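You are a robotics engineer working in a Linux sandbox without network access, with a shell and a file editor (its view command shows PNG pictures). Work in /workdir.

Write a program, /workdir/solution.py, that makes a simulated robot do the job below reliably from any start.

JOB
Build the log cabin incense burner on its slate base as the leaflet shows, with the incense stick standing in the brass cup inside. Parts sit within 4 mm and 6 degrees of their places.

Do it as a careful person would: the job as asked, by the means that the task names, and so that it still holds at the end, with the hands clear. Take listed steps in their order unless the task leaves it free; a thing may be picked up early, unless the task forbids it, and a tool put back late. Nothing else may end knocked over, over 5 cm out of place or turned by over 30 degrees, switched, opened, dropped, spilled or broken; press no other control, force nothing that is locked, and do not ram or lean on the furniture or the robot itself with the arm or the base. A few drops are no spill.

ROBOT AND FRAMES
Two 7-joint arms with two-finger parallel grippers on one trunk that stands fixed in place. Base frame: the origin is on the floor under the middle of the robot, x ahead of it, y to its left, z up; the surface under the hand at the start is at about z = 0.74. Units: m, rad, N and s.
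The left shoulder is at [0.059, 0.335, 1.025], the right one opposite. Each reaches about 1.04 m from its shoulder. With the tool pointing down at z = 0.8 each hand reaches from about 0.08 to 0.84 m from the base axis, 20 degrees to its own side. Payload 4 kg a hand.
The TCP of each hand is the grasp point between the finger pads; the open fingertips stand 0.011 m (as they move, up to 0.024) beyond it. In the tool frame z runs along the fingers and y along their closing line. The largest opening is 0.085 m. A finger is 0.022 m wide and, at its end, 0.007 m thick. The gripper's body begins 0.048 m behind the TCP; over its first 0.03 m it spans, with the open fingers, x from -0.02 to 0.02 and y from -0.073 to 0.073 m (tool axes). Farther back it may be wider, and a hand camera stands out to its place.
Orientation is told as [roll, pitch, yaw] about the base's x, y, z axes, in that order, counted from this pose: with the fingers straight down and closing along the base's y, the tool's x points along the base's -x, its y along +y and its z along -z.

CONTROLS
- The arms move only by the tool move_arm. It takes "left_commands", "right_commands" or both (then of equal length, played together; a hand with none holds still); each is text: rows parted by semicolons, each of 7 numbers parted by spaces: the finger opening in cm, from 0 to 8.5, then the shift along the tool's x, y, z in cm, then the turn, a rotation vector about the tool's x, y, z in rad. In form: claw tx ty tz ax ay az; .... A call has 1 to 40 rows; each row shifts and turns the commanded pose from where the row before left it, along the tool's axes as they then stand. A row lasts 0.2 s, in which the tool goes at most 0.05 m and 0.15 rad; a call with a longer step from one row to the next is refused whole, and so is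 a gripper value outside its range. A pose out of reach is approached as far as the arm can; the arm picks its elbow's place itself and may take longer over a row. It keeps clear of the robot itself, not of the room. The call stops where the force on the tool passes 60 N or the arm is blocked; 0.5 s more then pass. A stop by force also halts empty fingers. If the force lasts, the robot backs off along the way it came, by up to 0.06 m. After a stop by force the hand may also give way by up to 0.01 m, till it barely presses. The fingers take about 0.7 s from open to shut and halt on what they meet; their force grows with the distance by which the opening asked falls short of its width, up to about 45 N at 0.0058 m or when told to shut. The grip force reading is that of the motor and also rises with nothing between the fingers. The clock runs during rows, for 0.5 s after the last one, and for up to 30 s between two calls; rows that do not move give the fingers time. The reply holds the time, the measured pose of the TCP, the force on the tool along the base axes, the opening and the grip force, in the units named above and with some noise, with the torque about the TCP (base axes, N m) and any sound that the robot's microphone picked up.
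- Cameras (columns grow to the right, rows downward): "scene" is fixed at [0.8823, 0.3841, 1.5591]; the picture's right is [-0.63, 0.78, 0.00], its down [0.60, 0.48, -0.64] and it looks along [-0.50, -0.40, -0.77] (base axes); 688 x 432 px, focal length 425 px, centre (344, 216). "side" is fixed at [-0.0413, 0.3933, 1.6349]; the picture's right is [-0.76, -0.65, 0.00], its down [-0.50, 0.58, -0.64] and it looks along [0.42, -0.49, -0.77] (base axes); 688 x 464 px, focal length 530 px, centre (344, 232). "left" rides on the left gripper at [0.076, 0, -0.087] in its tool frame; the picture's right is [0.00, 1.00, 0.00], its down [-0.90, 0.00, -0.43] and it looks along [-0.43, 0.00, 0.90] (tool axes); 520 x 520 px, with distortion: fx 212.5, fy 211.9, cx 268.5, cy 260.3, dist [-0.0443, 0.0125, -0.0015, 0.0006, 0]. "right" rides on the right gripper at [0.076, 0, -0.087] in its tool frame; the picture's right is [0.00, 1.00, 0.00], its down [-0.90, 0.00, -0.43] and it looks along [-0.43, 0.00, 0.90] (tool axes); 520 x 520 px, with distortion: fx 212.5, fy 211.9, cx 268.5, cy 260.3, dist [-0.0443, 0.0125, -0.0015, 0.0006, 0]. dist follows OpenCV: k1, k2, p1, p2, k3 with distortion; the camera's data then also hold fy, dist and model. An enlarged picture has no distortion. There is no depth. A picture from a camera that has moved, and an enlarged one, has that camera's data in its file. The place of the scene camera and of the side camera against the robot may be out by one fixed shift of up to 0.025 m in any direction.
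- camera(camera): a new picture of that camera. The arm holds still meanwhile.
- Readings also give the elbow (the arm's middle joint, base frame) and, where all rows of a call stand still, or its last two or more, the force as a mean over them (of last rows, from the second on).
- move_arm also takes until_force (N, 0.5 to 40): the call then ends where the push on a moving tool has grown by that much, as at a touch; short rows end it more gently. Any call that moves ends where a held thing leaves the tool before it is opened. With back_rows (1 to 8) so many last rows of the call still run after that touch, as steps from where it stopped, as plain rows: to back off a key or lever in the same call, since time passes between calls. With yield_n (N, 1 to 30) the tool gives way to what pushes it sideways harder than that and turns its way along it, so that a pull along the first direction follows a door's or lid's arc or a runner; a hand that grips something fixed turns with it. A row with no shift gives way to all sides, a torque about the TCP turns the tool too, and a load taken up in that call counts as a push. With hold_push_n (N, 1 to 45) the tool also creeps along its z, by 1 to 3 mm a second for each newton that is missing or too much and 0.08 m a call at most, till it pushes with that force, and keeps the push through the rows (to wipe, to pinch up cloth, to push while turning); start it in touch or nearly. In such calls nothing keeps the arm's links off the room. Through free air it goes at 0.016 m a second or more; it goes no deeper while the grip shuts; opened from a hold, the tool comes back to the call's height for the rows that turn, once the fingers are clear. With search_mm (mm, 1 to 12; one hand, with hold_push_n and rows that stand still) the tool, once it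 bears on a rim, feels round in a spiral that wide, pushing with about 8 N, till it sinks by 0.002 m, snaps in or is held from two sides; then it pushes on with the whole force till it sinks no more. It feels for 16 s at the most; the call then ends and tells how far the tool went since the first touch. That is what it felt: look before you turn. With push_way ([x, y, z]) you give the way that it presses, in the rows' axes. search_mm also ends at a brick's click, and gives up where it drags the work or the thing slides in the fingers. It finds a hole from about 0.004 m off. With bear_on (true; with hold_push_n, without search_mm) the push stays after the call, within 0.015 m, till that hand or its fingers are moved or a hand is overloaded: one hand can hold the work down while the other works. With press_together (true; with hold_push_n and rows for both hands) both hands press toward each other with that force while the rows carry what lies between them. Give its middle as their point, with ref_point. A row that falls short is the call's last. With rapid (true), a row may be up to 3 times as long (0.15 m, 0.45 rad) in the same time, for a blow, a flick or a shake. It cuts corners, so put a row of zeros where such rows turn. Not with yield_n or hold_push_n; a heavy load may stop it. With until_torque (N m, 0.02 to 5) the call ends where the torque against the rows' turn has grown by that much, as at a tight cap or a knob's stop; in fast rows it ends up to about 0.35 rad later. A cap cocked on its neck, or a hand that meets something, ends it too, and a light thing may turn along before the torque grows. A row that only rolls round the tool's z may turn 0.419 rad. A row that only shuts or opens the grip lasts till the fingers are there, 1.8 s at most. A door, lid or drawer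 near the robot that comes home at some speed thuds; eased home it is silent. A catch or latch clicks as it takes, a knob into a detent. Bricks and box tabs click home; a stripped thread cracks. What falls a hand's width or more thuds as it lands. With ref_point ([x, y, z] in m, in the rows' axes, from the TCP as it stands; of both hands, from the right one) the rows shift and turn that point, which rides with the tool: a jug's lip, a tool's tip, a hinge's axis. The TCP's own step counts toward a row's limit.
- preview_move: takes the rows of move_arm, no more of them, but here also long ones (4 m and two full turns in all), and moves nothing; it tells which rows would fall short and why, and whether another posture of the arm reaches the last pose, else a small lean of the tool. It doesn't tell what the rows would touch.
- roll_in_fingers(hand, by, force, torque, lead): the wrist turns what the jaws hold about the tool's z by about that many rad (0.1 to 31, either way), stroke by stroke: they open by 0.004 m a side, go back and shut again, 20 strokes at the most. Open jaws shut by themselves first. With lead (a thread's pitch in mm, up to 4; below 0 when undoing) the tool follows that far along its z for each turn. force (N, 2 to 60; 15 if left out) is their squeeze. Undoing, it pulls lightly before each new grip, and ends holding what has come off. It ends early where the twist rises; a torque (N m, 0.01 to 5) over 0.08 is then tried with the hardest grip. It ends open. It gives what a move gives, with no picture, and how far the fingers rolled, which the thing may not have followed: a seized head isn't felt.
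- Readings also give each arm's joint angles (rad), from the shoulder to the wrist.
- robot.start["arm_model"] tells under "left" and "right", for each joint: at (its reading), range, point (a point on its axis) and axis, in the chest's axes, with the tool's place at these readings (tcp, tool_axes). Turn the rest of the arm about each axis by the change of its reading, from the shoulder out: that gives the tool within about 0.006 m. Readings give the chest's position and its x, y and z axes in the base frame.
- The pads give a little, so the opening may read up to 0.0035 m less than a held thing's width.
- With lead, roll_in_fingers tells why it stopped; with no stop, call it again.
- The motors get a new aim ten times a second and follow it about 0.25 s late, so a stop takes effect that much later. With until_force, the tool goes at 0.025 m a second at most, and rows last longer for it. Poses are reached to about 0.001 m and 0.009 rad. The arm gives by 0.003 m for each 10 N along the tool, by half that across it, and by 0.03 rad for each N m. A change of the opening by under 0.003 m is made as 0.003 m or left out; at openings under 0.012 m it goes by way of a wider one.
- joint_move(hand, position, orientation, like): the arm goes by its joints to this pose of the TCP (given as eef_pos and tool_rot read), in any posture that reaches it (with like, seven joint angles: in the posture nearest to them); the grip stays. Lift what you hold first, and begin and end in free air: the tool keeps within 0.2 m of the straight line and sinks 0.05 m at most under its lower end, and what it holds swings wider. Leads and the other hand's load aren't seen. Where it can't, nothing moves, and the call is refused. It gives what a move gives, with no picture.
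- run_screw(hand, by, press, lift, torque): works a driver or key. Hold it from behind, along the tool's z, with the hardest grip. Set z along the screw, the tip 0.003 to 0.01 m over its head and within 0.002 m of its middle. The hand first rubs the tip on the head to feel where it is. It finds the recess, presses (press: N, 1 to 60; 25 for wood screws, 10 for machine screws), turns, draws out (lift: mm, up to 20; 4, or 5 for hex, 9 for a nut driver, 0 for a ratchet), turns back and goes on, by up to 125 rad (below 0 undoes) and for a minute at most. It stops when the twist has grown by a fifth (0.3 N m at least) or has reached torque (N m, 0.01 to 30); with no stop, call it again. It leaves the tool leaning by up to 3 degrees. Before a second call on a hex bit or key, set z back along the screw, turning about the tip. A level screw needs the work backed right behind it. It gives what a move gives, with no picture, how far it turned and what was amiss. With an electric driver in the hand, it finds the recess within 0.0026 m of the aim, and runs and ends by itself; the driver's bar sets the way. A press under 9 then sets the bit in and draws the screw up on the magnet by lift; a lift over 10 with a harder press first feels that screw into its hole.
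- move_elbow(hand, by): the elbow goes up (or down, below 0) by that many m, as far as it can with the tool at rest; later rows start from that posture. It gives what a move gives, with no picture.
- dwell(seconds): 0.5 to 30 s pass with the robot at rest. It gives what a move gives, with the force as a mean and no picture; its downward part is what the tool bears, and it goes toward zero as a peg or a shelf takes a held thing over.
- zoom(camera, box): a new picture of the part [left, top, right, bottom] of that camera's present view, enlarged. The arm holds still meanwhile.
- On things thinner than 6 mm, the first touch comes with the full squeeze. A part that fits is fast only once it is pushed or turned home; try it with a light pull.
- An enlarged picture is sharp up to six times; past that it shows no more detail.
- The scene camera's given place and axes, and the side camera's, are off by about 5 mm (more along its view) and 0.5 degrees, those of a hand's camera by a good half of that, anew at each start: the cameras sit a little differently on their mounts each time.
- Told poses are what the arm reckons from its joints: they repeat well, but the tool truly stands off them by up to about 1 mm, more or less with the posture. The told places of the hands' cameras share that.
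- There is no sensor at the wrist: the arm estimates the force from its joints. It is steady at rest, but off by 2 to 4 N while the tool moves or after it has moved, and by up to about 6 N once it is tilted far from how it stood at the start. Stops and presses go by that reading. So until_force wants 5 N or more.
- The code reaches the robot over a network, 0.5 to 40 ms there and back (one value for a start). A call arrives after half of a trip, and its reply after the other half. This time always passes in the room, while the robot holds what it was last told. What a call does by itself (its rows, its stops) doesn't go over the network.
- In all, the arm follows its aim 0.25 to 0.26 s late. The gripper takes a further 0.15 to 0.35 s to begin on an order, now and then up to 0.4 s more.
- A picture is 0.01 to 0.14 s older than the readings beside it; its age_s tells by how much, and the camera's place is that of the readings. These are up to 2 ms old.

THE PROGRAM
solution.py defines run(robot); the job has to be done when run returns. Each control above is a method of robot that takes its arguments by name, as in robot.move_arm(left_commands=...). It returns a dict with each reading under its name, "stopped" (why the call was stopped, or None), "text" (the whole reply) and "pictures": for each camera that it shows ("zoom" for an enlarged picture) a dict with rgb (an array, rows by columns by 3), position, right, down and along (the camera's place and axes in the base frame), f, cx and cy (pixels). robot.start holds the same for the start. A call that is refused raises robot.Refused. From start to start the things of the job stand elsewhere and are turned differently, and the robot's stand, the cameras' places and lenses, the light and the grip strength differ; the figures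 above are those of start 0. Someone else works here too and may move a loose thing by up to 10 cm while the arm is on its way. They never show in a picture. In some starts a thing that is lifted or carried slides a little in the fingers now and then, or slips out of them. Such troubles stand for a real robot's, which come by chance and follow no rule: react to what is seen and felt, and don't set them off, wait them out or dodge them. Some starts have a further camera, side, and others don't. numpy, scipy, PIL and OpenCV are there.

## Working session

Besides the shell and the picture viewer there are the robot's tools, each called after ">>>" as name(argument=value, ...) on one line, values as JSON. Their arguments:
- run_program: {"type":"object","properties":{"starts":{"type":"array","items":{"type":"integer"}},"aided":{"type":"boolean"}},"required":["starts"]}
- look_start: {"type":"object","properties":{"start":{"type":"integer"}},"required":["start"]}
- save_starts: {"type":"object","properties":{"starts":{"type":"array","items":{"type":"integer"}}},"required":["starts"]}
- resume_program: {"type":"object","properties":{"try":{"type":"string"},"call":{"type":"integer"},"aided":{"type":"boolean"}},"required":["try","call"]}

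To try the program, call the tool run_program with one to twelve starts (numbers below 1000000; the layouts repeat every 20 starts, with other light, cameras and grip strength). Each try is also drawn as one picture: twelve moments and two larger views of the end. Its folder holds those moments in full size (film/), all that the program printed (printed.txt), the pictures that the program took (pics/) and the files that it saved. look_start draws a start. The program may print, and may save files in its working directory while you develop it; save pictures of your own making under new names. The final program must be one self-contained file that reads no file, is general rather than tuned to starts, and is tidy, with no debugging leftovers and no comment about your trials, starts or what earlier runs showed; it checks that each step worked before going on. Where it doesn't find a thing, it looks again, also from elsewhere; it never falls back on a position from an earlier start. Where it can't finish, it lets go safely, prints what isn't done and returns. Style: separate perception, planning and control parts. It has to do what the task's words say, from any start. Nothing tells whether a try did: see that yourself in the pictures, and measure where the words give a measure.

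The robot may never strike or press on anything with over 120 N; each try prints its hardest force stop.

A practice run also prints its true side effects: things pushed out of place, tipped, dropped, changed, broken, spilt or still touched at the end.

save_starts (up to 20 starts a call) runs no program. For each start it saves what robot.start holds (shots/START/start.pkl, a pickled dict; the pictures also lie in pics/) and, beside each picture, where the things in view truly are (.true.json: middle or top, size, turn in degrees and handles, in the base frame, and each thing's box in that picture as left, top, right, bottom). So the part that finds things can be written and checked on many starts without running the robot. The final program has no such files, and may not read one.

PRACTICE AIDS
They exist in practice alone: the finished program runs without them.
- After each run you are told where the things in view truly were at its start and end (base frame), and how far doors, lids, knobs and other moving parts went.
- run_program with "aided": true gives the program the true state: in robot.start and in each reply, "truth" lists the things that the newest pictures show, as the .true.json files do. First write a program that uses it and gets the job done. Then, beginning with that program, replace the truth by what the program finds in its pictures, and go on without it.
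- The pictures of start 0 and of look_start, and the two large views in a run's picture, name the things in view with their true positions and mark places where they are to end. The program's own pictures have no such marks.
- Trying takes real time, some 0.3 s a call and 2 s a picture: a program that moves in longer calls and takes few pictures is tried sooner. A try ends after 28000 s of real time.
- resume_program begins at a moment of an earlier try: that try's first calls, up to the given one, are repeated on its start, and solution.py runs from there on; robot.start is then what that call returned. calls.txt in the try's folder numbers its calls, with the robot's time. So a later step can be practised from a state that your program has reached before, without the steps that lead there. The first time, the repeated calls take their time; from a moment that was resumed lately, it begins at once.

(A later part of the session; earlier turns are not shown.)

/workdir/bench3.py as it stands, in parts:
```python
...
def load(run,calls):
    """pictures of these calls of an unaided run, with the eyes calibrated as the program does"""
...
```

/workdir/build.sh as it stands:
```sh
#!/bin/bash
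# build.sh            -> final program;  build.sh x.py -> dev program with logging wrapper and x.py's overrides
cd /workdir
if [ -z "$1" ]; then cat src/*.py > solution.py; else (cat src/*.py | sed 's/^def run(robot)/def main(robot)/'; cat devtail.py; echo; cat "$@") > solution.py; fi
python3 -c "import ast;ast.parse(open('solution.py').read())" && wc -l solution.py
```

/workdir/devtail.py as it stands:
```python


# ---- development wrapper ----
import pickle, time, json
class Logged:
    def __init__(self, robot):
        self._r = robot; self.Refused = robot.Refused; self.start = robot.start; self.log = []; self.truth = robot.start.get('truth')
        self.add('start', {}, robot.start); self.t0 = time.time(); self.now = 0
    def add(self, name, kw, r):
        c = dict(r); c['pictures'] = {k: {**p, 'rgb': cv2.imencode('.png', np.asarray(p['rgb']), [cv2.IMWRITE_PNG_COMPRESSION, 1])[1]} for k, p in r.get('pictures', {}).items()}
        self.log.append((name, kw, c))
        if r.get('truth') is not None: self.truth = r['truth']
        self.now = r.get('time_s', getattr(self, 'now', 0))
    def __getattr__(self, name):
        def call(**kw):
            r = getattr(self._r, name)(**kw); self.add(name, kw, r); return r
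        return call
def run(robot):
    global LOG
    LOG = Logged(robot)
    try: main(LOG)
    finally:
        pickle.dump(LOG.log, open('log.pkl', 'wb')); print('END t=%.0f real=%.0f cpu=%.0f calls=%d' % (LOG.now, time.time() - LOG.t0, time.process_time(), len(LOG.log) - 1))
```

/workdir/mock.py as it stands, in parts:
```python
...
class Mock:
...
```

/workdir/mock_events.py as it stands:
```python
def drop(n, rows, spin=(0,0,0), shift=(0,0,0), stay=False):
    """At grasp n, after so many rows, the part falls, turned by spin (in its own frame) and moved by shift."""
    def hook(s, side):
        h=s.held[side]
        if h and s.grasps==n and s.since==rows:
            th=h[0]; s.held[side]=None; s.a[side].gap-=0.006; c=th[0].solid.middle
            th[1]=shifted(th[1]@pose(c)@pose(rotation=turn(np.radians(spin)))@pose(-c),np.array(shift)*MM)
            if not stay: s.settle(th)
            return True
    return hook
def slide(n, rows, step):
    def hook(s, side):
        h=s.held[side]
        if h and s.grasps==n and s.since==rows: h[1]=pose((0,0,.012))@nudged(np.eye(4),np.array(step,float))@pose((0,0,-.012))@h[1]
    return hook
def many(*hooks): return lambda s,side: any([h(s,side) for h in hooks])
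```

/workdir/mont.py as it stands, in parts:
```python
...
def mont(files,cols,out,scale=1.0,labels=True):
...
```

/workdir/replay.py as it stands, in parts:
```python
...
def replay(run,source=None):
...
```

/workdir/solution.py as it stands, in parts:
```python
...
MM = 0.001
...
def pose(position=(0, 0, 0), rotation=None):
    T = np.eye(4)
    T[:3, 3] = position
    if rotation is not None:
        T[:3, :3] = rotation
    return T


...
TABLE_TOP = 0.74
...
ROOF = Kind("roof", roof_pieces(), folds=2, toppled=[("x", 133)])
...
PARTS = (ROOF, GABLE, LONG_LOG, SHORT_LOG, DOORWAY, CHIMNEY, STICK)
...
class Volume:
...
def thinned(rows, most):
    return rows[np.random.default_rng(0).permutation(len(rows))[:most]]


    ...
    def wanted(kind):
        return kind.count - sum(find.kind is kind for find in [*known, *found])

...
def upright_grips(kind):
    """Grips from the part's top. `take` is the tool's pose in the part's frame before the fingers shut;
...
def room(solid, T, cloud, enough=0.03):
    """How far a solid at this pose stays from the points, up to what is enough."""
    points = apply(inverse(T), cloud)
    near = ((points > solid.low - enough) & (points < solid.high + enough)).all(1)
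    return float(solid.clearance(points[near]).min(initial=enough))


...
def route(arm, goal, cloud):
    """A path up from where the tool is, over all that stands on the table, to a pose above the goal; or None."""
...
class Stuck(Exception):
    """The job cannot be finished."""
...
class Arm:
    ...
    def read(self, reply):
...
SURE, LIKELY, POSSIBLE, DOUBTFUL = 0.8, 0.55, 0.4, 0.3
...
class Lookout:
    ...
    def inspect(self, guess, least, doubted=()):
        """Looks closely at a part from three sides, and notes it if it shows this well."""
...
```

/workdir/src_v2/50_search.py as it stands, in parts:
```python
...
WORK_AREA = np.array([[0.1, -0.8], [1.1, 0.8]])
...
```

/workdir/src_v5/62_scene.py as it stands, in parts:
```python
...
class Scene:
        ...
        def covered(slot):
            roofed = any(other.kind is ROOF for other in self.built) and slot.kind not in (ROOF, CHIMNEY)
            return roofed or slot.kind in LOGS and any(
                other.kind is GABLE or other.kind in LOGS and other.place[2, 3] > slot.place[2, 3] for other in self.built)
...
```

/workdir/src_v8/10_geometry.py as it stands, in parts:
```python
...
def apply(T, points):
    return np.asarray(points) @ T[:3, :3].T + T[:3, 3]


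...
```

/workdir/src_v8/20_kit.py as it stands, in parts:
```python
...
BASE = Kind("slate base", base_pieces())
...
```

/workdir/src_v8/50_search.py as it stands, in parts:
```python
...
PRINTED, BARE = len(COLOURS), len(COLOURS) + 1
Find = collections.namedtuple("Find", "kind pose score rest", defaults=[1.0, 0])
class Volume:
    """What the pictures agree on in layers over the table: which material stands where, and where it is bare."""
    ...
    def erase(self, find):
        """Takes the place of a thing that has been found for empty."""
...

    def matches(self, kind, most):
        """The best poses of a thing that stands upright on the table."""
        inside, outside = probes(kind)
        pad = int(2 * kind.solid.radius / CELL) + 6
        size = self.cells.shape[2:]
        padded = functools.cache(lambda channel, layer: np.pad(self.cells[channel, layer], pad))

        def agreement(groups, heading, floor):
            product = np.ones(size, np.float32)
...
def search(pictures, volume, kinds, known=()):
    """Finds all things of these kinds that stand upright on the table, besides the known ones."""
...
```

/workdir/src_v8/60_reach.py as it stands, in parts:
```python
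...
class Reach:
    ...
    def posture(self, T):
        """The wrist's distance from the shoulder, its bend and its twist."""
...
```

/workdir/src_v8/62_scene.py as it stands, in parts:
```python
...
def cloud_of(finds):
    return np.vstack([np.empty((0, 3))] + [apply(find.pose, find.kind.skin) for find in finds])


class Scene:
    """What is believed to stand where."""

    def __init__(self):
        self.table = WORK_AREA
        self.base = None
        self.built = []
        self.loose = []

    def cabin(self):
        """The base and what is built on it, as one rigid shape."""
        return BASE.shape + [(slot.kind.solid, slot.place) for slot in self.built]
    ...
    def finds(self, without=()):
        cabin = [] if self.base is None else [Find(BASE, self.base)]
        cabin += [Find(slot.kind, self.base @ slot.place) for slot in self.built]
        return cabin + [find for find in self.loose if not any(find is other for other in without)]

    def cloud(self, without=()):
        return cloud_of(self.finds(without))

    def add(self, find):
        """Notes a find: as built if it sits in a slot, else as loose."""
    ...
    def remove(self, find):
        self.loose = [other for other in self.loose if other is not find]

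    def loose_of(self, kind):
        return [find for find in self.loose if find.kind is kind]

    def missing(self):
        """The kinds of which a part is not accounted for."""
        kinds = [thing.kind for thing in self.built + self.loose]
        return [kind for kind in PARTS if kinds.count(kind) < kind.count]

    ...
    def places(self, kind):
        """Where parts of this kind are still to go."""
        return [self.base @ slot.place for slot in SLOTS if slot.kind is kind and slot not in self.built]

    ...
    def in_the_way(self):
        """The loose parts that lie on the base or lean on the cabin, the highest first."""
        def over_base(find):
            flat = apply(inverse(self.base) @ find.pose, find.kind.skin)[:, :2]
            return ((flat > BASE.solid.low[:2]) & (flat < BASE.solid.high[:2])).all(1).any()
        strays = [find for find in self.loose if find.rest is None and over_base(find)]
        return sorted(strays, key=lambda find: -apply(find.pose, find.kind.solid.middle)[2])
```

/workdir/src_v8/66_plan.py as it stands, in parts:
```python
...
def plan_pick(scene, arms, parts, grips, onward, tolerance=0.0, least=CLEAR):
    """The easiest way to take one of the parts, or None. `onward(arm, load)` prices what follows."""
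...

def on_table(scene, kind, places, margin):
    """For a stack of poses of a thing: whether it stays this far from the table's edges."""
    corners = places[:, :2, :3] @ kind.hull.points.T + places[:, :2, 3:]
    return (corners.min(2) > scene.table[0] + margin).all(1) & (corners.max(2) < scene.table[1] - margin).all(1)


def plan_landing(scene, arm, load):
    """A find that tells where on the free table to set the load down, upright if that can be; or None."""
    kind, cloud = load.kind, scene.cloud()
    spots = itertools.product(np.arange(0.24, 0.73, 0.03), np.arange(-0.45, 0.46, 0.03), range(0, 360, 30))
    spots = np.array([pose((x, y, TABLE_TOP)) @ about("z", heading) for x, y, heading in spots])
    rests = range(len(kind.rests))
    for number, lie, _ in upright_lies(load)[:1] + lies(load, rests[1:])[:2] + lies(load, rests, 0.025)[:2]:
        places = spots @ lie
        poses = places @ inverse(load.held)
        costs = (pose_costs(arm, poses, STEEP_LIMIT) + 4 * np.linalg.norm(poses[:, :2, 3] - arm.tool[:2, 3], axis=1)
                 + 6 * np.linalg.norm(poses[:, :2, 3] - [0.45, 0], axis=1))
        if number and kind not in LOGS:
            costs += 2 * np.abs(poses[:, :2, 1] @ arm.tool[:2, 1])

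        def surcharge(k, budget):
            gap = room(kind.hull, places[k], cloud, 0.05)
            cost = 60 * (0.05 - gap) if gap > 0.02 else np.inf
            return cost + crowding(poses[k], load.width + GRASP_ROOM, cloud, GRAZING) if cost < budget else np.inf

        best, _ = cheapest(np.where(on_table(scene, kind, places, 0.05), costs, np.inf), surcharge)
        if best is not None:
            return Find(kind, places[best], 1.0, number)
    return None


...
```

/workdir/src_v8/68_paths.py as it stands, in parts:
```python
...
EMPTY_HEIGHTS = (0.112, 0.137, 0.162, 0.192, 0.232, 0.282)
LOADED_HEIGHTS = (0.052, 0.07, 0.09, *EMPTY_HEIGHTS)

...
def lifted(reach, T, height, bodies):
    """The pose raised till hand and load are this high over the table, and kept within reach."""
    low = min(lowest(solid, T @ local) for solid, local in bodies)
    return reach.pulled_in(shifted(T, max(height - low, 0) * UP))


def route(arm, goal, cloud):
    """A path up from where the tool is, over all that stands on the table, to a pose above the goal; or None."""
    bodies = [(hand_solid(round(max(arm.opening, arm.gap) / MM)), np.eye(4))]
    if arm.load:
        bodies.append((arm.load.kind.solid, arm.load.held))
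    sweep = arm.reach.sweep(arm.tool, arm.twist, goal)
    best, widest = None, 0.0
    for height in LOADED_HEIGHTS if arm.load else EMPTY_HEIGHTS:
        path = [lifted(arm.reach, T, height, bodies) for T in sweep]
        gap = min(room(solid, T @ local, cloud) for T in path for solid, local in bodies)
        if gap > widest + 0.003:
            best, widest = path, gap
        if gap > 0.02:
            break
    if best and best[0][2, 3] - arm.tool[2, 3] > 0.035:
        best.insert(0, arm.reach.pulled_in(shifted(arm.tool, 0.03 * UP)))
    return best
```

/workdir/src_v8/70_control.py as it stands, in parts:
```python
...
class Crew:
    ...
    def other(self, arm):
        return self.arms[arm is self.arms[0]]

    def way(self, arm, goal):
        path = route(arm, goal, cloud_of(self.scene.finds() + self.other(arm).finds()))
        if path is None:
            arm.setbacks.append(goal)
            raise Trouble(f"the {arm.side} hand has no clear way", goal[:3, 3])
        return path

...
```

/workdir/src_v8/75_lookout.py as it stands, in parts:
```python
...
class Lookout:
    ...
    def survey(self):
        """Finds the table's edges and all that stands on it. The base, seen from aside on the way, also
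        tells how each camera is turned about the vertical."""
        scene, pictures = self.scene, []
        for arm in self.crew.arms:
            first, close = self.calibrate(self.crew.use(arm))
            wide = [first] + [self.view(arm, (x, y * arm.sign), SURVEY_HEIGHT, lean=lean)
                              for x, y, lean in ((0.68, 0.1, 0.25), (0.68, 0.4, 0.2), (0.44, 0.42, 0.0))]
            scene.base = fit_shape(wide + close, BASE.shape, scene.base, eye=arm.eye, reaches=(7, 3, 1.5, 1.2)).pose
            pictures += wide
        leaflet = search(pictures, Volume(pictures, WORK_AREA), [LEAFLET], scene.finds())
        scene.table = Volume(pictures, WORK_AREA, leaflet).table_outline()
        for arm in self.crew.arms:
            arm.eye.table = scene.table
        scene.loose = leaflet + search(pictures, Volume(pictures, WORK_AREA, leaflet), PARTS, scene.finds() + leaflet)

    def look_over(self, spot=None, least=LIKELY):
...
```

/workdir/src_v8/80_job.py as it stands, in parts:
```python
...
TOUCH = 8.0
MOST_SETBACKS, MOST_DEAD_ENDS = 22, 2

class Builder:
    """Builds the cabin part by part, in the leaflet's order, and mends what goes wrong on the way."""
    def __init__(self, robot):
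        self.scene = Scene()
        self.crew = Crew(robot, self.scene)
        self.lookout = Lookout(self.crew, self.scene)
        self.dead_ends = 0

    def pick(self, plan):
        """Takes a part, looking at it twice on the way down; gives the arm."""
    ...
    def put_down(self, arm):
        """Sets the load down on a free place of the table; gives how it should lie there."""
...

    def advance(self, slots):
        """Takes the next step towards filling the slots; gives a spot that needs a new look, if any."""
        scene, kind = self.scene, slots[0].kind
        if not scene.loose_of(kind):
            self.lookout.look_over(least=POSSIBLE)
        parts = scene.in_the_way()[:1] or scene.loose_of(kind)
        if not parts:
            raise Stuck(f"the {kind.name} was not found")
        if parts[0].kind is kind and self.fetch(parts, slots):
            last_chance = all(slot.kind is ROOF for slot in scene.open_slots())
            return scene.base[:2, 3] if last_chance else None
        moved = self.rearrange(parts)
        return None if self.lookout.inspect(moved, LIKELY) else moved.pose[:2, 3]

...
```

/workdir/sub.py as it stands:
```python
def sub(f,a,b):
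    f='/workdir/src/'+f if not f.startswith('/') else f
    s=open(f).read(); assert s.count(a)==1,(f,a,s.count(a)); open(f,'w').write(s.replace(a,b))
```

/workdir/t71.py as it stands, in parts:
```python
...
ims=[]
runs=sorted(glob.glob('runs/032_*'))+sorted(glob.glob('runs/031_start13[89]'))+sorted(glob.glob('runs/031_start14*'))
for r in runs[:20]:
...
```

View /tmp/m.png

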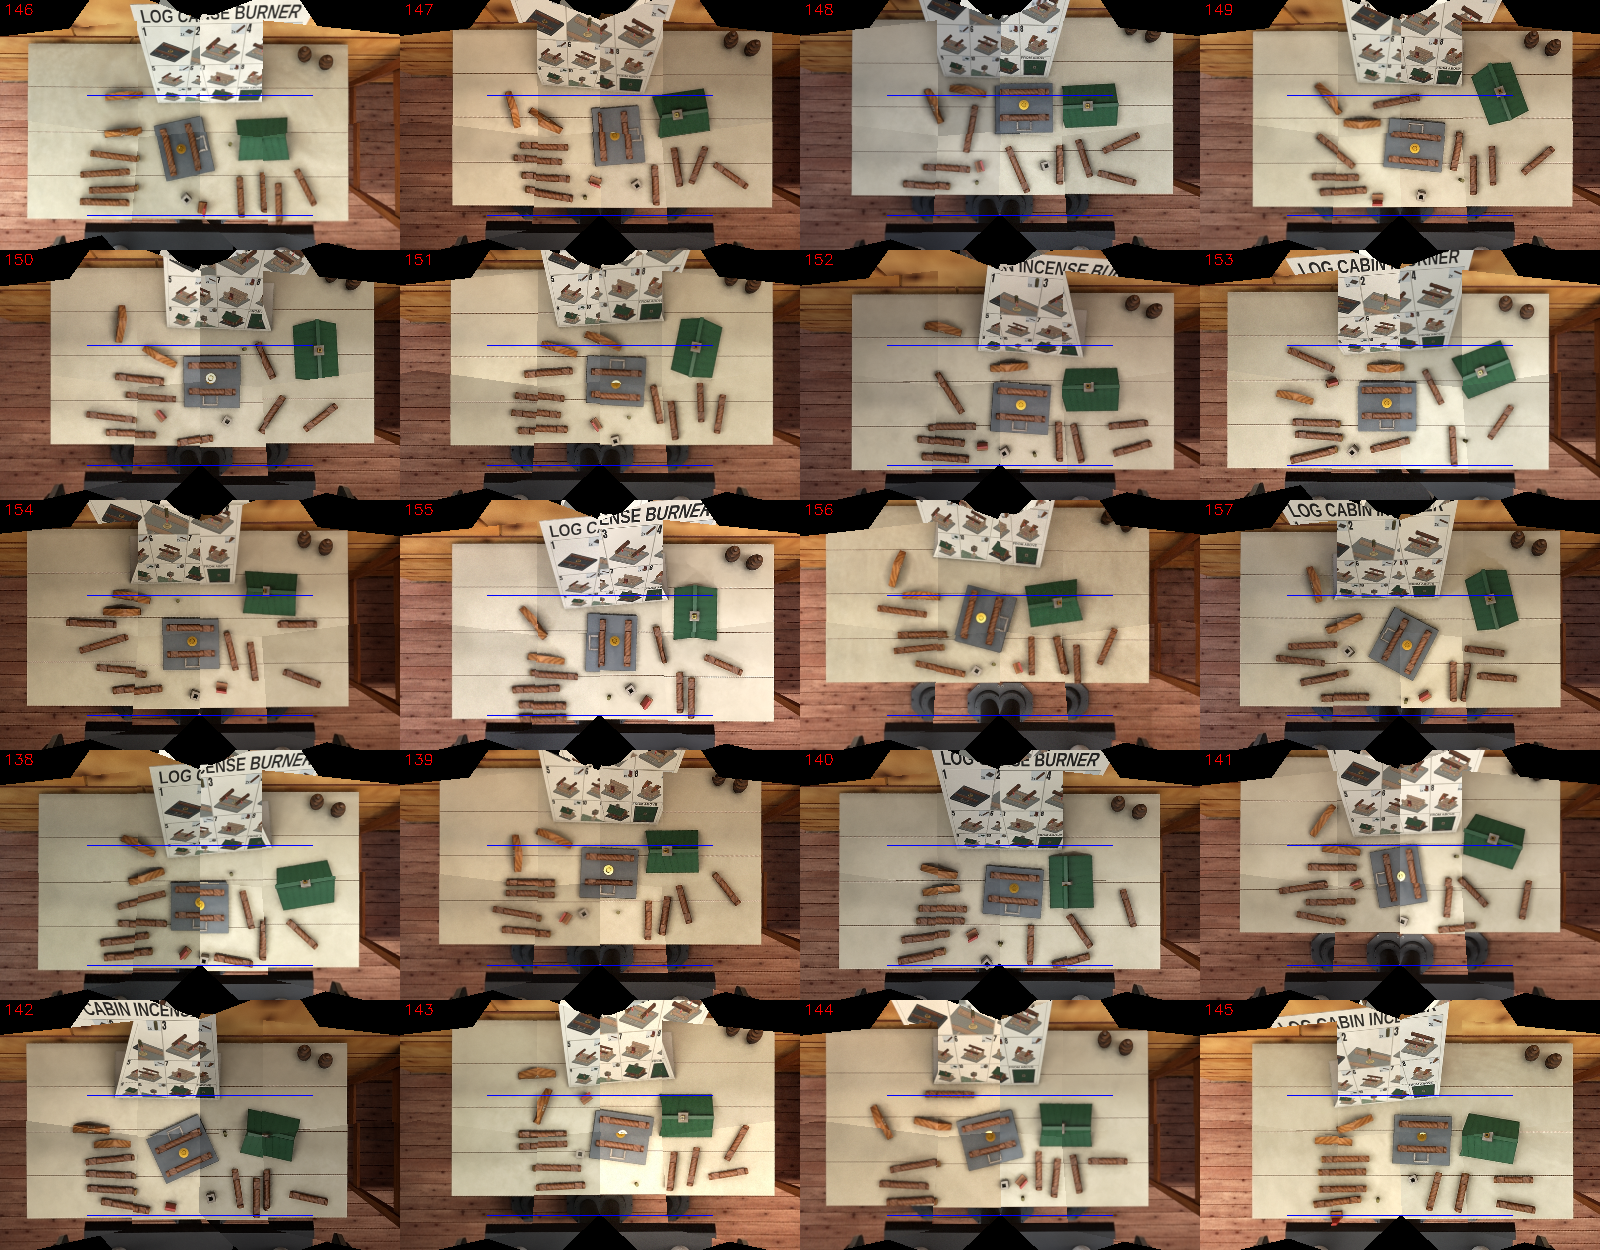

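```bash
cd /workdir && export OMP_NUM_THREADS=1 && python3 - <<'E'
from sub import sub
# --- low carry
sub('68_paths.py','LOADED_HEIGHTS = (0.052, 0.07, 0.09, *EMPTY_HEIGHTS)','LOADED_HEIGHTS = (0.036, 0.052, 0.07, 0.09, *EMPTY_HEIGHTS)\nAMPLE = 0.02')
sub('68_paths.py','''    """A path up from where the tool is, over all that stands on the table, to a pose above the goal; or None."""
''','''    """A path up from where the tool is, over all that stands on the table, to a pose above the goal; or None.
    A load rises only where it has to, so that it cannot bounce off the table if it falls."""
''')
sub('68_paths.py','''    best, widest = None, 0.0
    for height in LOADED_HEIGHTS if arm.load else EMPTY_HEIGHTS:
        path = [lifted(arm.reach, T, height, bodies) for T in sweep]
        gap = min(room(solid, T @ local, cloud) for T in path for solid, local in bodies)
        if gap > widest + 0.003:
            best, widest = path, gap
        if gap > 0.02:
            break
''','''    best, widest, lead = None, 0.0, []
    for height in LOADED_HEIGHTS if arm.load else EMPTY_HEIGHTS:
        path = [lifted(arm.reach, T, height, bodies) for T in sweep]
        gaps = np.array([min(room(solid, T @ local, cloud) for solid, local in bodies) for T in path])
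        if gaps.min() > widest + 0.003:
            best, widest = lead + path[len(lead):], gaps.min()
        if gaps.min() > AMPLE:
            break
        if arm.load:
            lead = (lead + path[len(lead):])[:max(np.argmax(gaps <= AMPLE) - 1, 0)]
''')
# --- roof
sub('62_scene.py','''    """What is believed to stand where."""
''','''    """What is believed to stand where, and from where the roof has been lifted to look under it."""
''')
sub('62_scene.py','''        self.loose = []

''','''        self.loose = []
        self.uncovered = []

''')
sub('62_scene.py','''    def missing(self):''','''    def at_hand(self, kind):
        """The loose parts of this kind that the roof does not stand over."""
        roofs = [] if kind is ROOF else self.loose_of(ROOF)
        return [find for find in self.loose_of(kind)
                if all(room(ROOF.hull, roof.pose, cloud_of([find])) > -2 * MM for roof in roofs)]

    def missing(self):''')
sub('66_plan.py','''def plan_landing(scene, arm, load):''','''def cover(kind, places, cloud):
    """For a stack of poses of a thing: the share of the points that it stands over."""
    points = (thinned(cloud, 80) - places[:, None, :3, 3]) * [1, 1, 0] @ places[:, :3, :3]
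    inside = (points > kind.solid.low - 0.02) & (points < kind.solid.high + 0.02)
    return inside.all(2).sum(1) / max(points.shape[1], 1)


def plan_landing(scene, arm, load):''')
sub('66_plan.py','np.arange(-0.45, 0.46, 0.03)','np.arange(-0.54, 0.55, 0.03)')
sub('66_plan.py','''                 + 6 * np.linalg.norm(poses[:, :2, 3] - [0.45, 0], axis=1))
''','''                 + 6 * np.linalg.norm(poses[:, :2, 3] - [0.45, 0], axis=1)
                 + 20 * cover(kind, places, cloud_of(scene.uncovered)))
''')
sub('80_job.py','MOST_SETBACKS, MOST_DEAD_ENDS = 22, 2','MOST_SETBACKS, MOST_DEAD_ENDS, MOST_ROOF_MOVES = 22, 2, 2')
sub('80_job.py','''    def advance(self, slots):''','''    def move_roof(self, wanted):
        """Sets the roof down elsewhere, as the wanted part may be under it; gives the spot where it stood."""
        scene = self.scene
        roofs = scene.loose_of(ROOF) if len(scene.uncovered) < MOST_ROOF_MOVES else []
        plan = roofs and plan_pick(scene, self.crew.arms, roofs, upright_grips(ROOF), lambda arm, load: 0.0)
        if not plan:
            raise Stuck(f"the {wanted.name} was not found in the open")
        arm = self.pick(plan)
        scene.uncovered.append(plan.part)
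        self.lookout.inspect(self.put_down(arm), LIKELY)
        return plan.part.pose[:2, 3]

    def advance(self, slots):''')
sub('80_job.py','''scene.in_the_way()[:1] or scene.loose_of(kind)
        if not parts:
            raise Stuck(f"the {kind.name} was not found")
''','''scene.in_the_way()[:1] or scene.at_hand(kind)
        if not parts:
            return self.move_roof(kind)
''')
E
./build.sh x_trace.py; sed -n 1,60p src/68_paths.py; python3 - <<'E'
import pickle,glob,json
exec(open('/workdir/solution.py').read().split('# ---- development wrapper')[0])
print(ROOF.solid.low,ROOF.solid.high)
E
```

```text
2305 solution.py


# ---------------------------------------------------------------------------
# Planning: paths
# ---------------------------------------------------------------------------

EMPTY_HEIGHTS = (0.112, 0.137, 0.162, 0.192, 0.232, 0.282)
LOADED_HEIGHTS = (0.036, 0.052, 0.07, 0.09, *EMPTY_HEIGHTS)
AMPLE = 0.02


def view_pose(arm, spot, height, twist, lean=0.0):
    """A tool pose that puts the camera at this height over a spot, as near as the arm can."""
    bearing = np.arctan2(*(np.asarray(spot)[:2] - arm.reach.shoulder[:2])[::-1])
    R = tool_rotation(bearing - twist, lean * np.array([np.sin(bearing), -np.cos(bearing), 0]))
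    camera = np.r_[spot[0], spot[1], TABLE_TOP + height]
    return arm.reach.pulled_in(pose(camera - R @ arm.eye.mount[:3, 3], R))


def parking(arm):
    return view_pose(arm, (0.42, 0.63 * arm.sign), 0.4, np.clip(arm.twist, -1.2, 1.2))


def lifted(reach, T, height, bodies):
    """The pose raised till hand and load are this high over the table, and kept within reach."""
    low = min(lowest(solid, T @ local) for solid, local in bodies)
    return reach.pulled_in(shifted(T, max(height - low, 0) * UP))


def route(arm, goal, cloud):
    """A path up from where the tool is, over all that stands on the table, to a pose above the goal; or None.
    A load rises only where it has to, so that it cannot bounce off the table if it falls."""
    bodies = [(hand_solid(round(max(arm.opening, arm.gap) / MM)), np.eye(4))]
    if arm.load:
        bodies.append((arm.load.kind.solid, arm.load.held))
    sweep = arm.reach.sweep(arm.tool, arm.twist, goal)
    best, widest, lead = None, 0.0, []
    for height in LOADED_HEIGHTS if arm.load else EMPTY_HEIGHTS:
        path = [lifted(arm.reach, T, height, bodies) for T in sweep]
        gaps = np.array([min(room(solid, T @ local, cloud) for solid, local in bodies) for T in path])
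        if gaps.min() > widest + 0.003:
            best, widest = lead + path[len(lead):], gaps.min()
        if gaps.min() > AMPLE:
            break
        if arm.load:
            lead = (lead + path[len(lead):])[:max(np.argmax(gaps <= AMPLE) - 1, 0)]
    if best and best[0][2, 3] - arm.tool[2, 3] > 0.035:
        best.insert(0, arm.reach.pulled_in(shifted(arm.tool, 0.03 * UP)))
    return best
[-0.105 -0.086  0.   ] [0.105 0.086 0.092]
```

```bash
cd /workdir && export OMP_NUM_THREADS=1 && cat > t72.py <<'E'
import sys; sys.argv=['x']; __name__='m'
exec(open('/workdir/mock.py').read())
import time
sys.path.insert(0,'/workdir'); from mont import mont
ims=[]
for i in range(20):
    m=Mock(i); b=Builder(m); sc=b.scene; sc.base=m.base[1]; sc.loose=[Find(k,T) for k,T in m.things if k is not BASE]
    sc.table=np.array([[m.x0-0.02,-0.63],[m.x0+.68,.63]])
    im=np.full((300,400,3),255,np.uint8); px=lambda p:np.c_[200-p[:,1]*280,310-p[:,0]*280].astype(np.int32)
    def draw(f,col): cv2.polylines(im,[cv2.convexHull(px(apply(f.pose,f.kind.hull.points)))],True,col,1,cv2.LINE_AA)
    for f in sc.finds(): draw(f,(0,0,0))
    cv2.rectangle(im,*map(tuple,px(sc.table).tolist()),(200,200,200))
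    out=[]
    for col in((0,0,255),(255,0,0)):
        t=time.process_time()
        plan=plan_pick(sc,b.crew.arms,sc.loose_of(ROOF),upright_grips(ROOF),lambda a,l:0.)
        if not plan: out.append('nopick'); break
        arm=plan.arm; arm.tool=plan.part.pose@plan.grip.take; arm.twist=float(arm.reach.posture(arm.tool)[2]); sc.remove(plan.part); sc.uncovered.append(plan.part)
        L=plan_landing(sc,arm,plan.grip.load)
        if not L: out.append('noland'); break
        draw(L,col); sc.add(L); out.append((arm.side,round(float(cover(ROOF,L.pose[None],cloud_of(sc.uncovered[:1]))[0]),2),round(time.process_time()-t,1)))
    print(i,out); cv2.putText(im,str(i),(3,14),0,.5,(0,0,255),1); ims.append(im)
mont(ims,4,'/tmp/m.png')
E
python3 t72.py
```

```text
Traceback (most recent call last):
  File "/workdir/t72.py", line 16, in <module>
    plan=plan_pick(sc,b.crew.arms,sc.loose_of(ROOF),upright_grips(ROOF),lambda a,l:0.)
  File "<string>", line 2257, in new
  File "<string>", line 2281, in <lambda>
  File "<string>", line 2244, in say
NameError: name 'LOG' is not defined. Did you mean: 'LOGS'?
```

View /tmp/m.png

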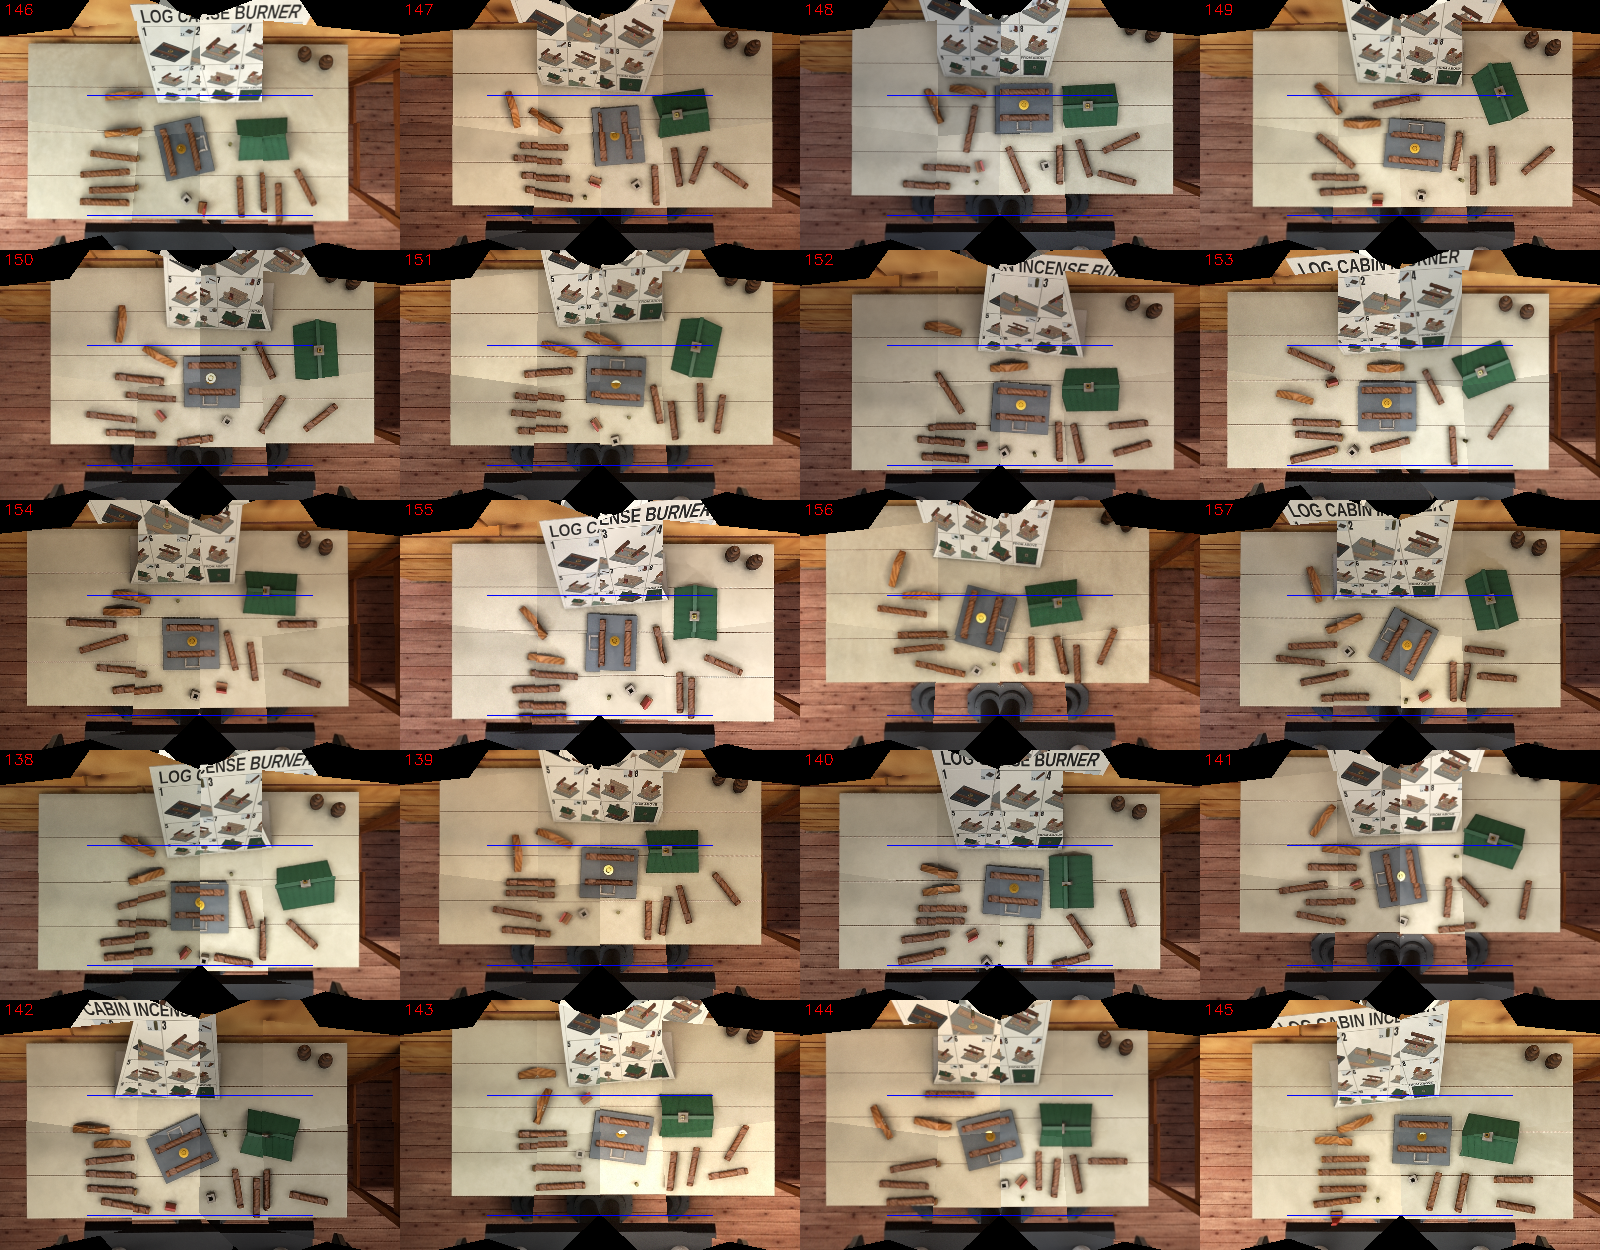

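```bash
cd /workdir && export OMP_NUM_THREADS=1 && ./build.sh && python3 t72.py
```

```text
2217 solution.py
0 [('right', 0.0, 0.9), ('right', 0.68, 1.4)]
1 [('right', 0.42, 0.9), ('right', 0.74, 1.1)]
2 [('right', 0.0, 0.8), ('right', 0.06, 0.9)]
3 [('right', 0.2, 0.8), ('right', 0.76, 1.2)]
4 [('right', 0.0, 0.7), ('right', 0.42, 1.0)]
5 [('right', 0.01, 1.0), ('right', 0.29, 1.4)]
6 [('right', 0.0, 0.7), ('right', 0.25, 1.4)]
7 [('right', 0.16, 1.0), ('right', 0.74, 1.3)]
8 [('right', 0.28, 0.9), ('right', 0.86, 1.1)]
9 [('right', 0.66, 1.4), ('right', 0.69, 1.3)]
10 [('right', 0.56, 1.2), ('right', 0.94, 1.2)]
11 [('right', 0.59, 1.2), ('right', 0.84, 1.3)]
12 [('right', 0.03, 1.0), ('right', 0.29, 1.4)]
13 [('right', 0.38, 1.5), ('right', 0.51, 1.6)]
14 [('right', 0.17, 1.1), ('right', 0.17, 1.3)]
15 [('right', 0.38, 1.4), ('right', 0.9, 1.4)]
16 [('right', 0.01, 0.4), ('right', 0.16, 0.8)]
17 [('right', 0.38, 1.1), ('right', 0.51, 1.3)]
18 [('right', 0.15, 1.4), ('right', 0.53, 1.4)]
19 [('right', 0.19, 0.8), ('right', 0.4, 1.1)]
```

View /tmp/m.png

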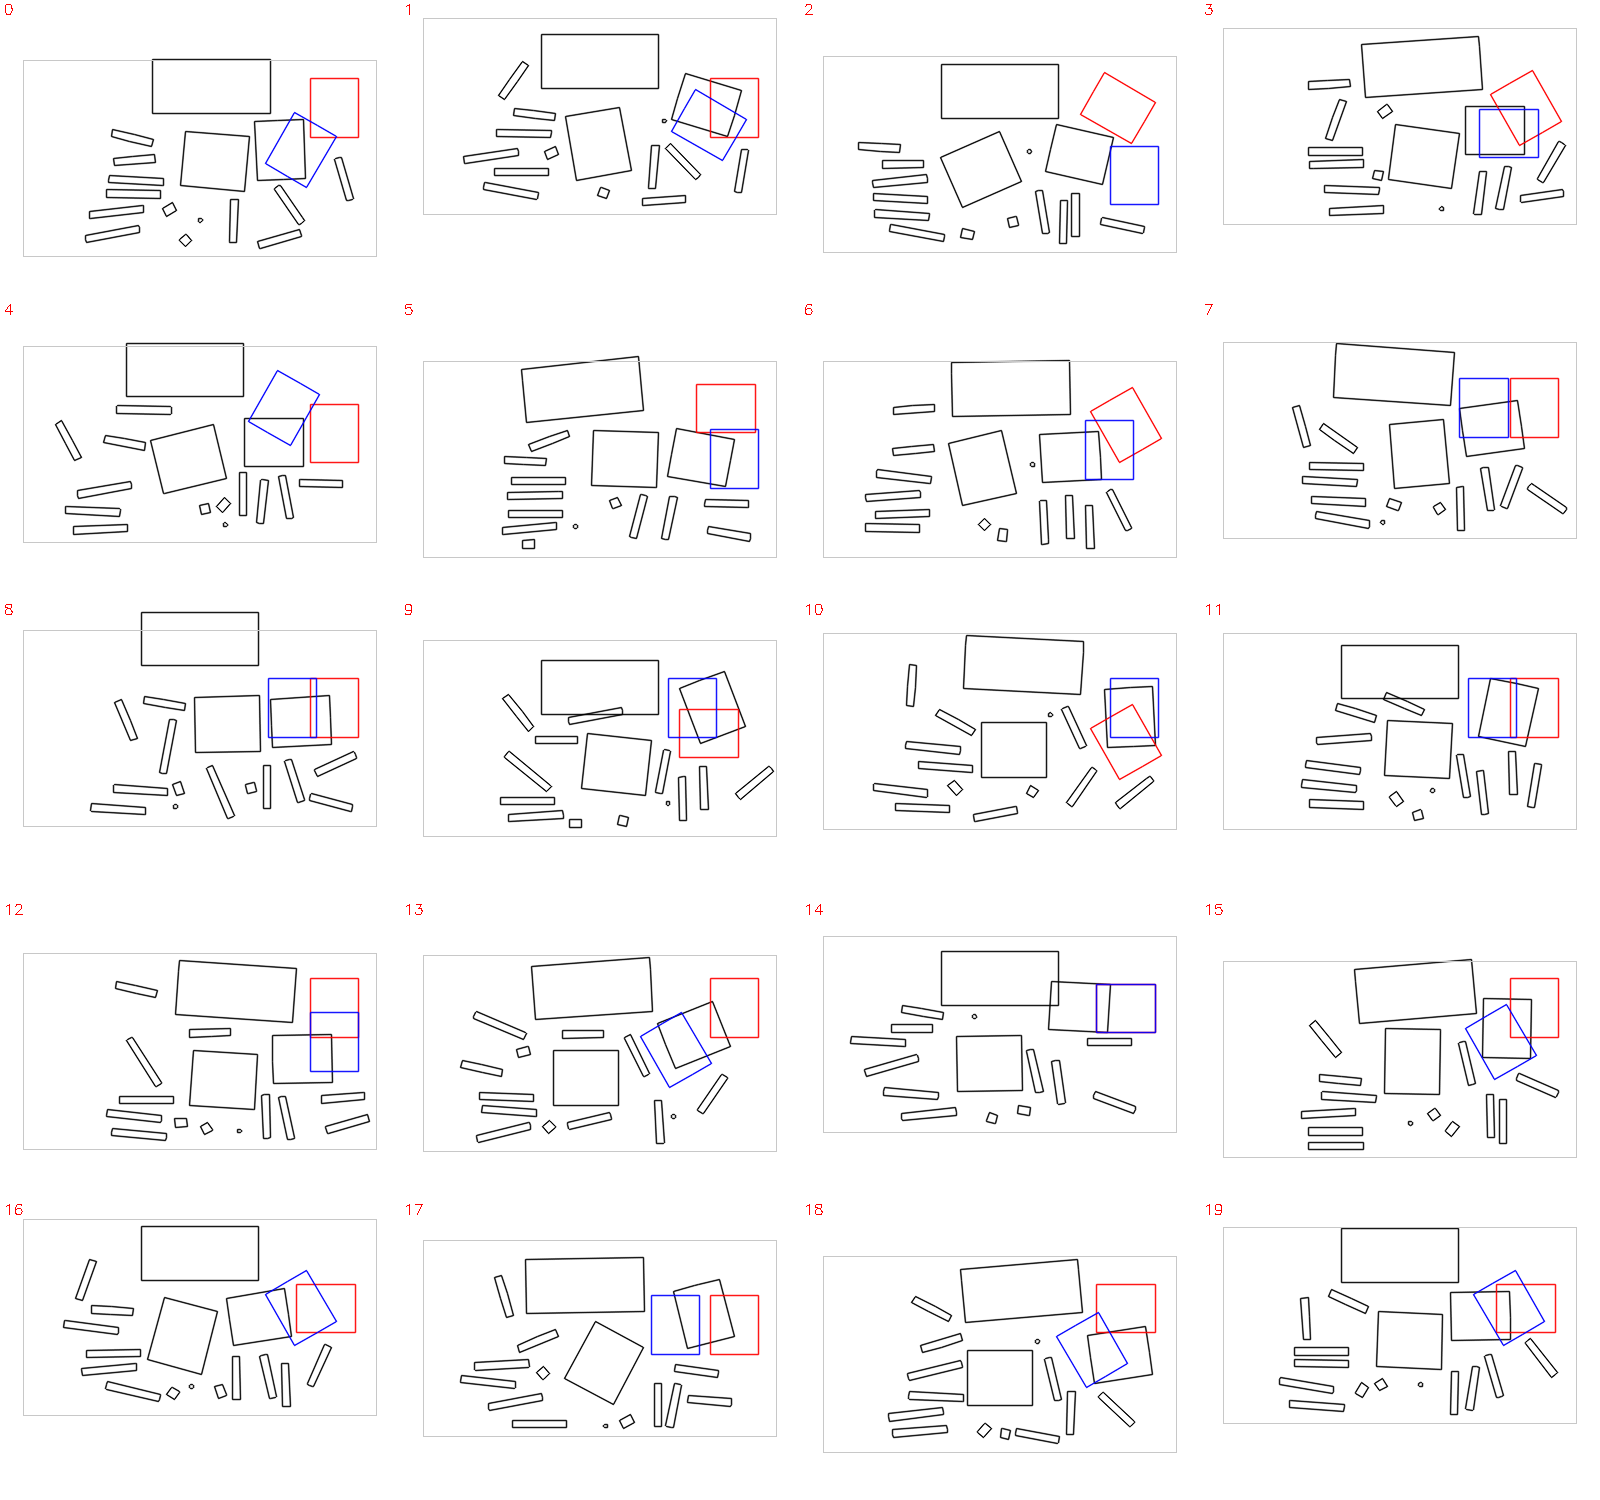

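```bash
cd /workdir && export OMP_NUM_THREADS=1 && python3 - <<'E'
from sub import sub
sub('50_search.py','''    def matches(self, kind, most):''','''    def clutter(self, finds, table):
        """Points that stand for whatever else is on the table, besides these finds."""
        for find in finds:
            self.erase(find)
        inside = np.outer(*((axis > low) & (axis < high) for axis, low, high in zip((self.xs, self.ys), *table)))
        taken = ndimage.binary_opening((self.cells[BARE, 0] < 0.3) & inside, np.ones((6, 6)))
        return np.array([(self.xs[2 * i], self.ys[2 * j], TABLE_TOP + height) for i, j in np.argwhere(taken[::2, ::2])
                         for height in (0.01, 0.04, 0.07)]).reshape(-1, 3)

    def matches(self, kind, most):''')
sub('75_lookout.py','''        scene.loose = leaflet + search(pictures, Volume(pictures, WORK_AREA, leaflet), PARTS, scene.finds() + leaflet)
''','''        volume = Volume(pictures, WORK_AREA, leaflet)
        scene.loose = leaflet + search(pictures, volume, PARTS, scene.finds() + leaflet)
        scene.clutter = volume.clutter(scene.finds(), scene.table)
''')
sub('62_scene.py','''    """What is believed to stand where, and from where the roof has been lifted to look under it."""
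''','''    """What is believed to stand where. `clutter` holds points of things that are not of the kit, and
    `unseen` the spots under the roof where a lost part may be."""
''')
sub('62_scene.py','''        self.uncovered = []
''','''        self.clutter = self.unseen = np.empty((0, 3))
''')
sub('62_scene.py','''class Scene:''','''def stands_over(kind, places, points):
    """For a stack of poses of a thing (rows) and some points (columns): whether it is over or beside the point."""
    local = (points - places[:, None, :3, 3]) * [1, 1, 0] @ places[:, :3, :3]
    return ((local > kind.solid.low - 0.01) & (local < kind.solid.high + 0.01)).all(2)


class Scene:''')
sub('62_scene.py','''    def missing(self):''','''    def suspect(self, roof):
        """Notes the spots under the roof as unseen, or those of them that it has always covered."""
        still = self.unseen[stands_over(ROOF, roof.pose[None], self.unseen)[0]]
        self.unseen = still if len(still) else thinned(cloud_of([roof]), 100)

    def missing(self):''')
s=open('src/66_plan.py').read(); a=s.index('def cover('); b=s.index('def plan_landing'); open('src/66_plan.py','w').write(s[:a]+s[b:])
sub('66_plan.py','''    kind, cloud = load.kind, scene.cloud()
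    spots = itertools.product(np.arange(0.24, 0.73, 0.03)''','''    kind, cloud = load.kind, np.vstack([scene.cloud(), scene.clutter])
    margin = 0.02 if kind is ROOF else 0.05
    spots = itertools.product(np.arange(0.24, 0.79, 0.03)''')
sub('66_plan.py','20 * cover(kind, places, cloud_of(scene.uncovered)))','20 * stands_over(kind, places, scene.unseen).sum(1) / max(len(scene.unseen), 1))')
sub('66_plan.py','on_table(scene, kind, places, 0.05)','on_table(scene, kind, places, margin)')
sub('70_control.py','''        path = route(arm, goal, cloud_of(self.scene.finds() + self.other(arm).finds()))
''','''        path = route(arm, goal, np.vstack([cloud_of(self.scene.finds() + self.other(arm).finds()), self.scene.clutter]))
''')
sub('80_job.py','''        scene = self.scene
        roofs = scene.loose_of(ROOF) if len(scene.uncovered) < MOST_ROOF_MOVES else []
''','''        scene = self.scene
        roofs = scene.loose_of(ROOF) if self.roof_moves < MOST_ROOF_MOVES else []
''')
sub('80_job.py','''        scene.uncovered.append(plan.part)
''','''        self.roof_moves += 1
        scene.suspect(plan.part)
''')
sub('80_job.py','        self.dead_ends = 0\n','        self.dead_ends = self.roof_moves = 0\n')
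E
./build.sh; awk 'length>120' src/*.py
cat > t73.py <<'E'
"""clutter from logged surveys + roof landings"""
import sys,glob,pickle,time
from replay import replay
import numpy as np,cv2
from mont import mont
runs=sorted(glob.glob('runs/032_*'))+sorted(glob.glob('runs/031_start13[89]'))+sorted(glob.glob('runs/031_start14*'))
half=int(sys.argv[1]); ims=[]
for r in runs[:20][half::2]:
    G,R=replay(r[5:],'/workdir/solution.py'); globals().update({k:v for k,v in G.items() if k[0]!='_'})
    b=Builder(R); b.lookout.survey(); sc=b.scene
    im=np.full((300,400,3),255,np.uint8); px=lambda p:np.c_[200-p[:,1]*280,310-p[:,0]*280].astype(np.int32)
    def draw(f,col): cv2.polylines(im,[cv2.convexHull(px(apply(f.pose,f.kind.hull.points)))],True,col,1,cv2.LINE_AA)
    for f in sc.finds(): draw(f,(0,0,0))
    for p in px(sc.clutter): cv2.circle(im,tuple(p.tolist()),1,(0,140,0),-1)
    cv2.rectangle(im,*map(tuple,px(sc.table).tolist()),(200,200,200)); out=[]
    for col in((0,0,255),(255,0,0)):
        plan=plan_pick(sc,b.crew.arms,sc.loose_of(ROOF),upright_grips(ROOF),lambda a,l:0.)
        if not plan: out.append('nopick'); break
        arm=plan.arm; arm.tool=plan.part.pose@plan.grip.take; arm.twist=float(arm.reach.posture(arm.tool)[2]); sc.remove(plan.part); sc.suspect(plan.part)
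        L=plan_landing(sc,arm,plan.grip.load)
        if not L: out.append('noland'); break
        draw(L,col); sc.add(L); out.append(int(stands_over(ROOF,L.pose[None],sc.unseen).sum()))
    print(r,len(sc.clutter),sc.missing(),out,flush=True); cv2.putText(im,r[-3:],(3,14),0,.5,(0,0,255),1); ims.append(im)
pickle.dump(ims,open(f'/tmp/c{half}.pkl','wb'))
E
(python3 t73.py 0 > /tmp/o0.txt 2>&1 & python3 t73.py 1 > /tmp/o1.txt 2>&1; wait); cat /tmp/o0.txt /tmp/o1.txt; python3 -c "
import pickle;from mont import mont
a,b=[pickle.load(open(f'/tmp/c{h}.pkl','rb')) for h in(0,1)];mont([x for p in zip(a,b) for x in p],4,'/tmp/m.png')"
```

```text
2235 solution.py
runs/032_start146 324 [] [0, 2]
runs/032_start148 132 [] [12, 0]
runs/032_start150 81 [] [47, 14]
runs/032_start152 300 [] [0, 0]
runs/032_start154 228 [] [5, 0]
runs/032_start156 105 [] [0, 0]
runs/031_start138 213 [] [8, 0]
runs/031_start140 213 [] [0, 6]
runs/031_start142 168 [] [0, 0]
runs/031_start144 201 [] [0, 0]
runs/032_start147 294 [] [0, 0]
runs/032_start149 306 [] [22, 2]
runs/032_start151 180 [] [6, 0]
runs/032_start153 171 [] [33, 0]
runs/032_start155 279 [] [14, 1]
runs/032_start157 465 [] [14, 0]
runs/031_start139 201 [] [0, 3]
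runs/031_start141 0 [] [38, 17]
runs/031_start143 273 [] [5, 0]
runs/031_start145 339 [] [0, 1]
```

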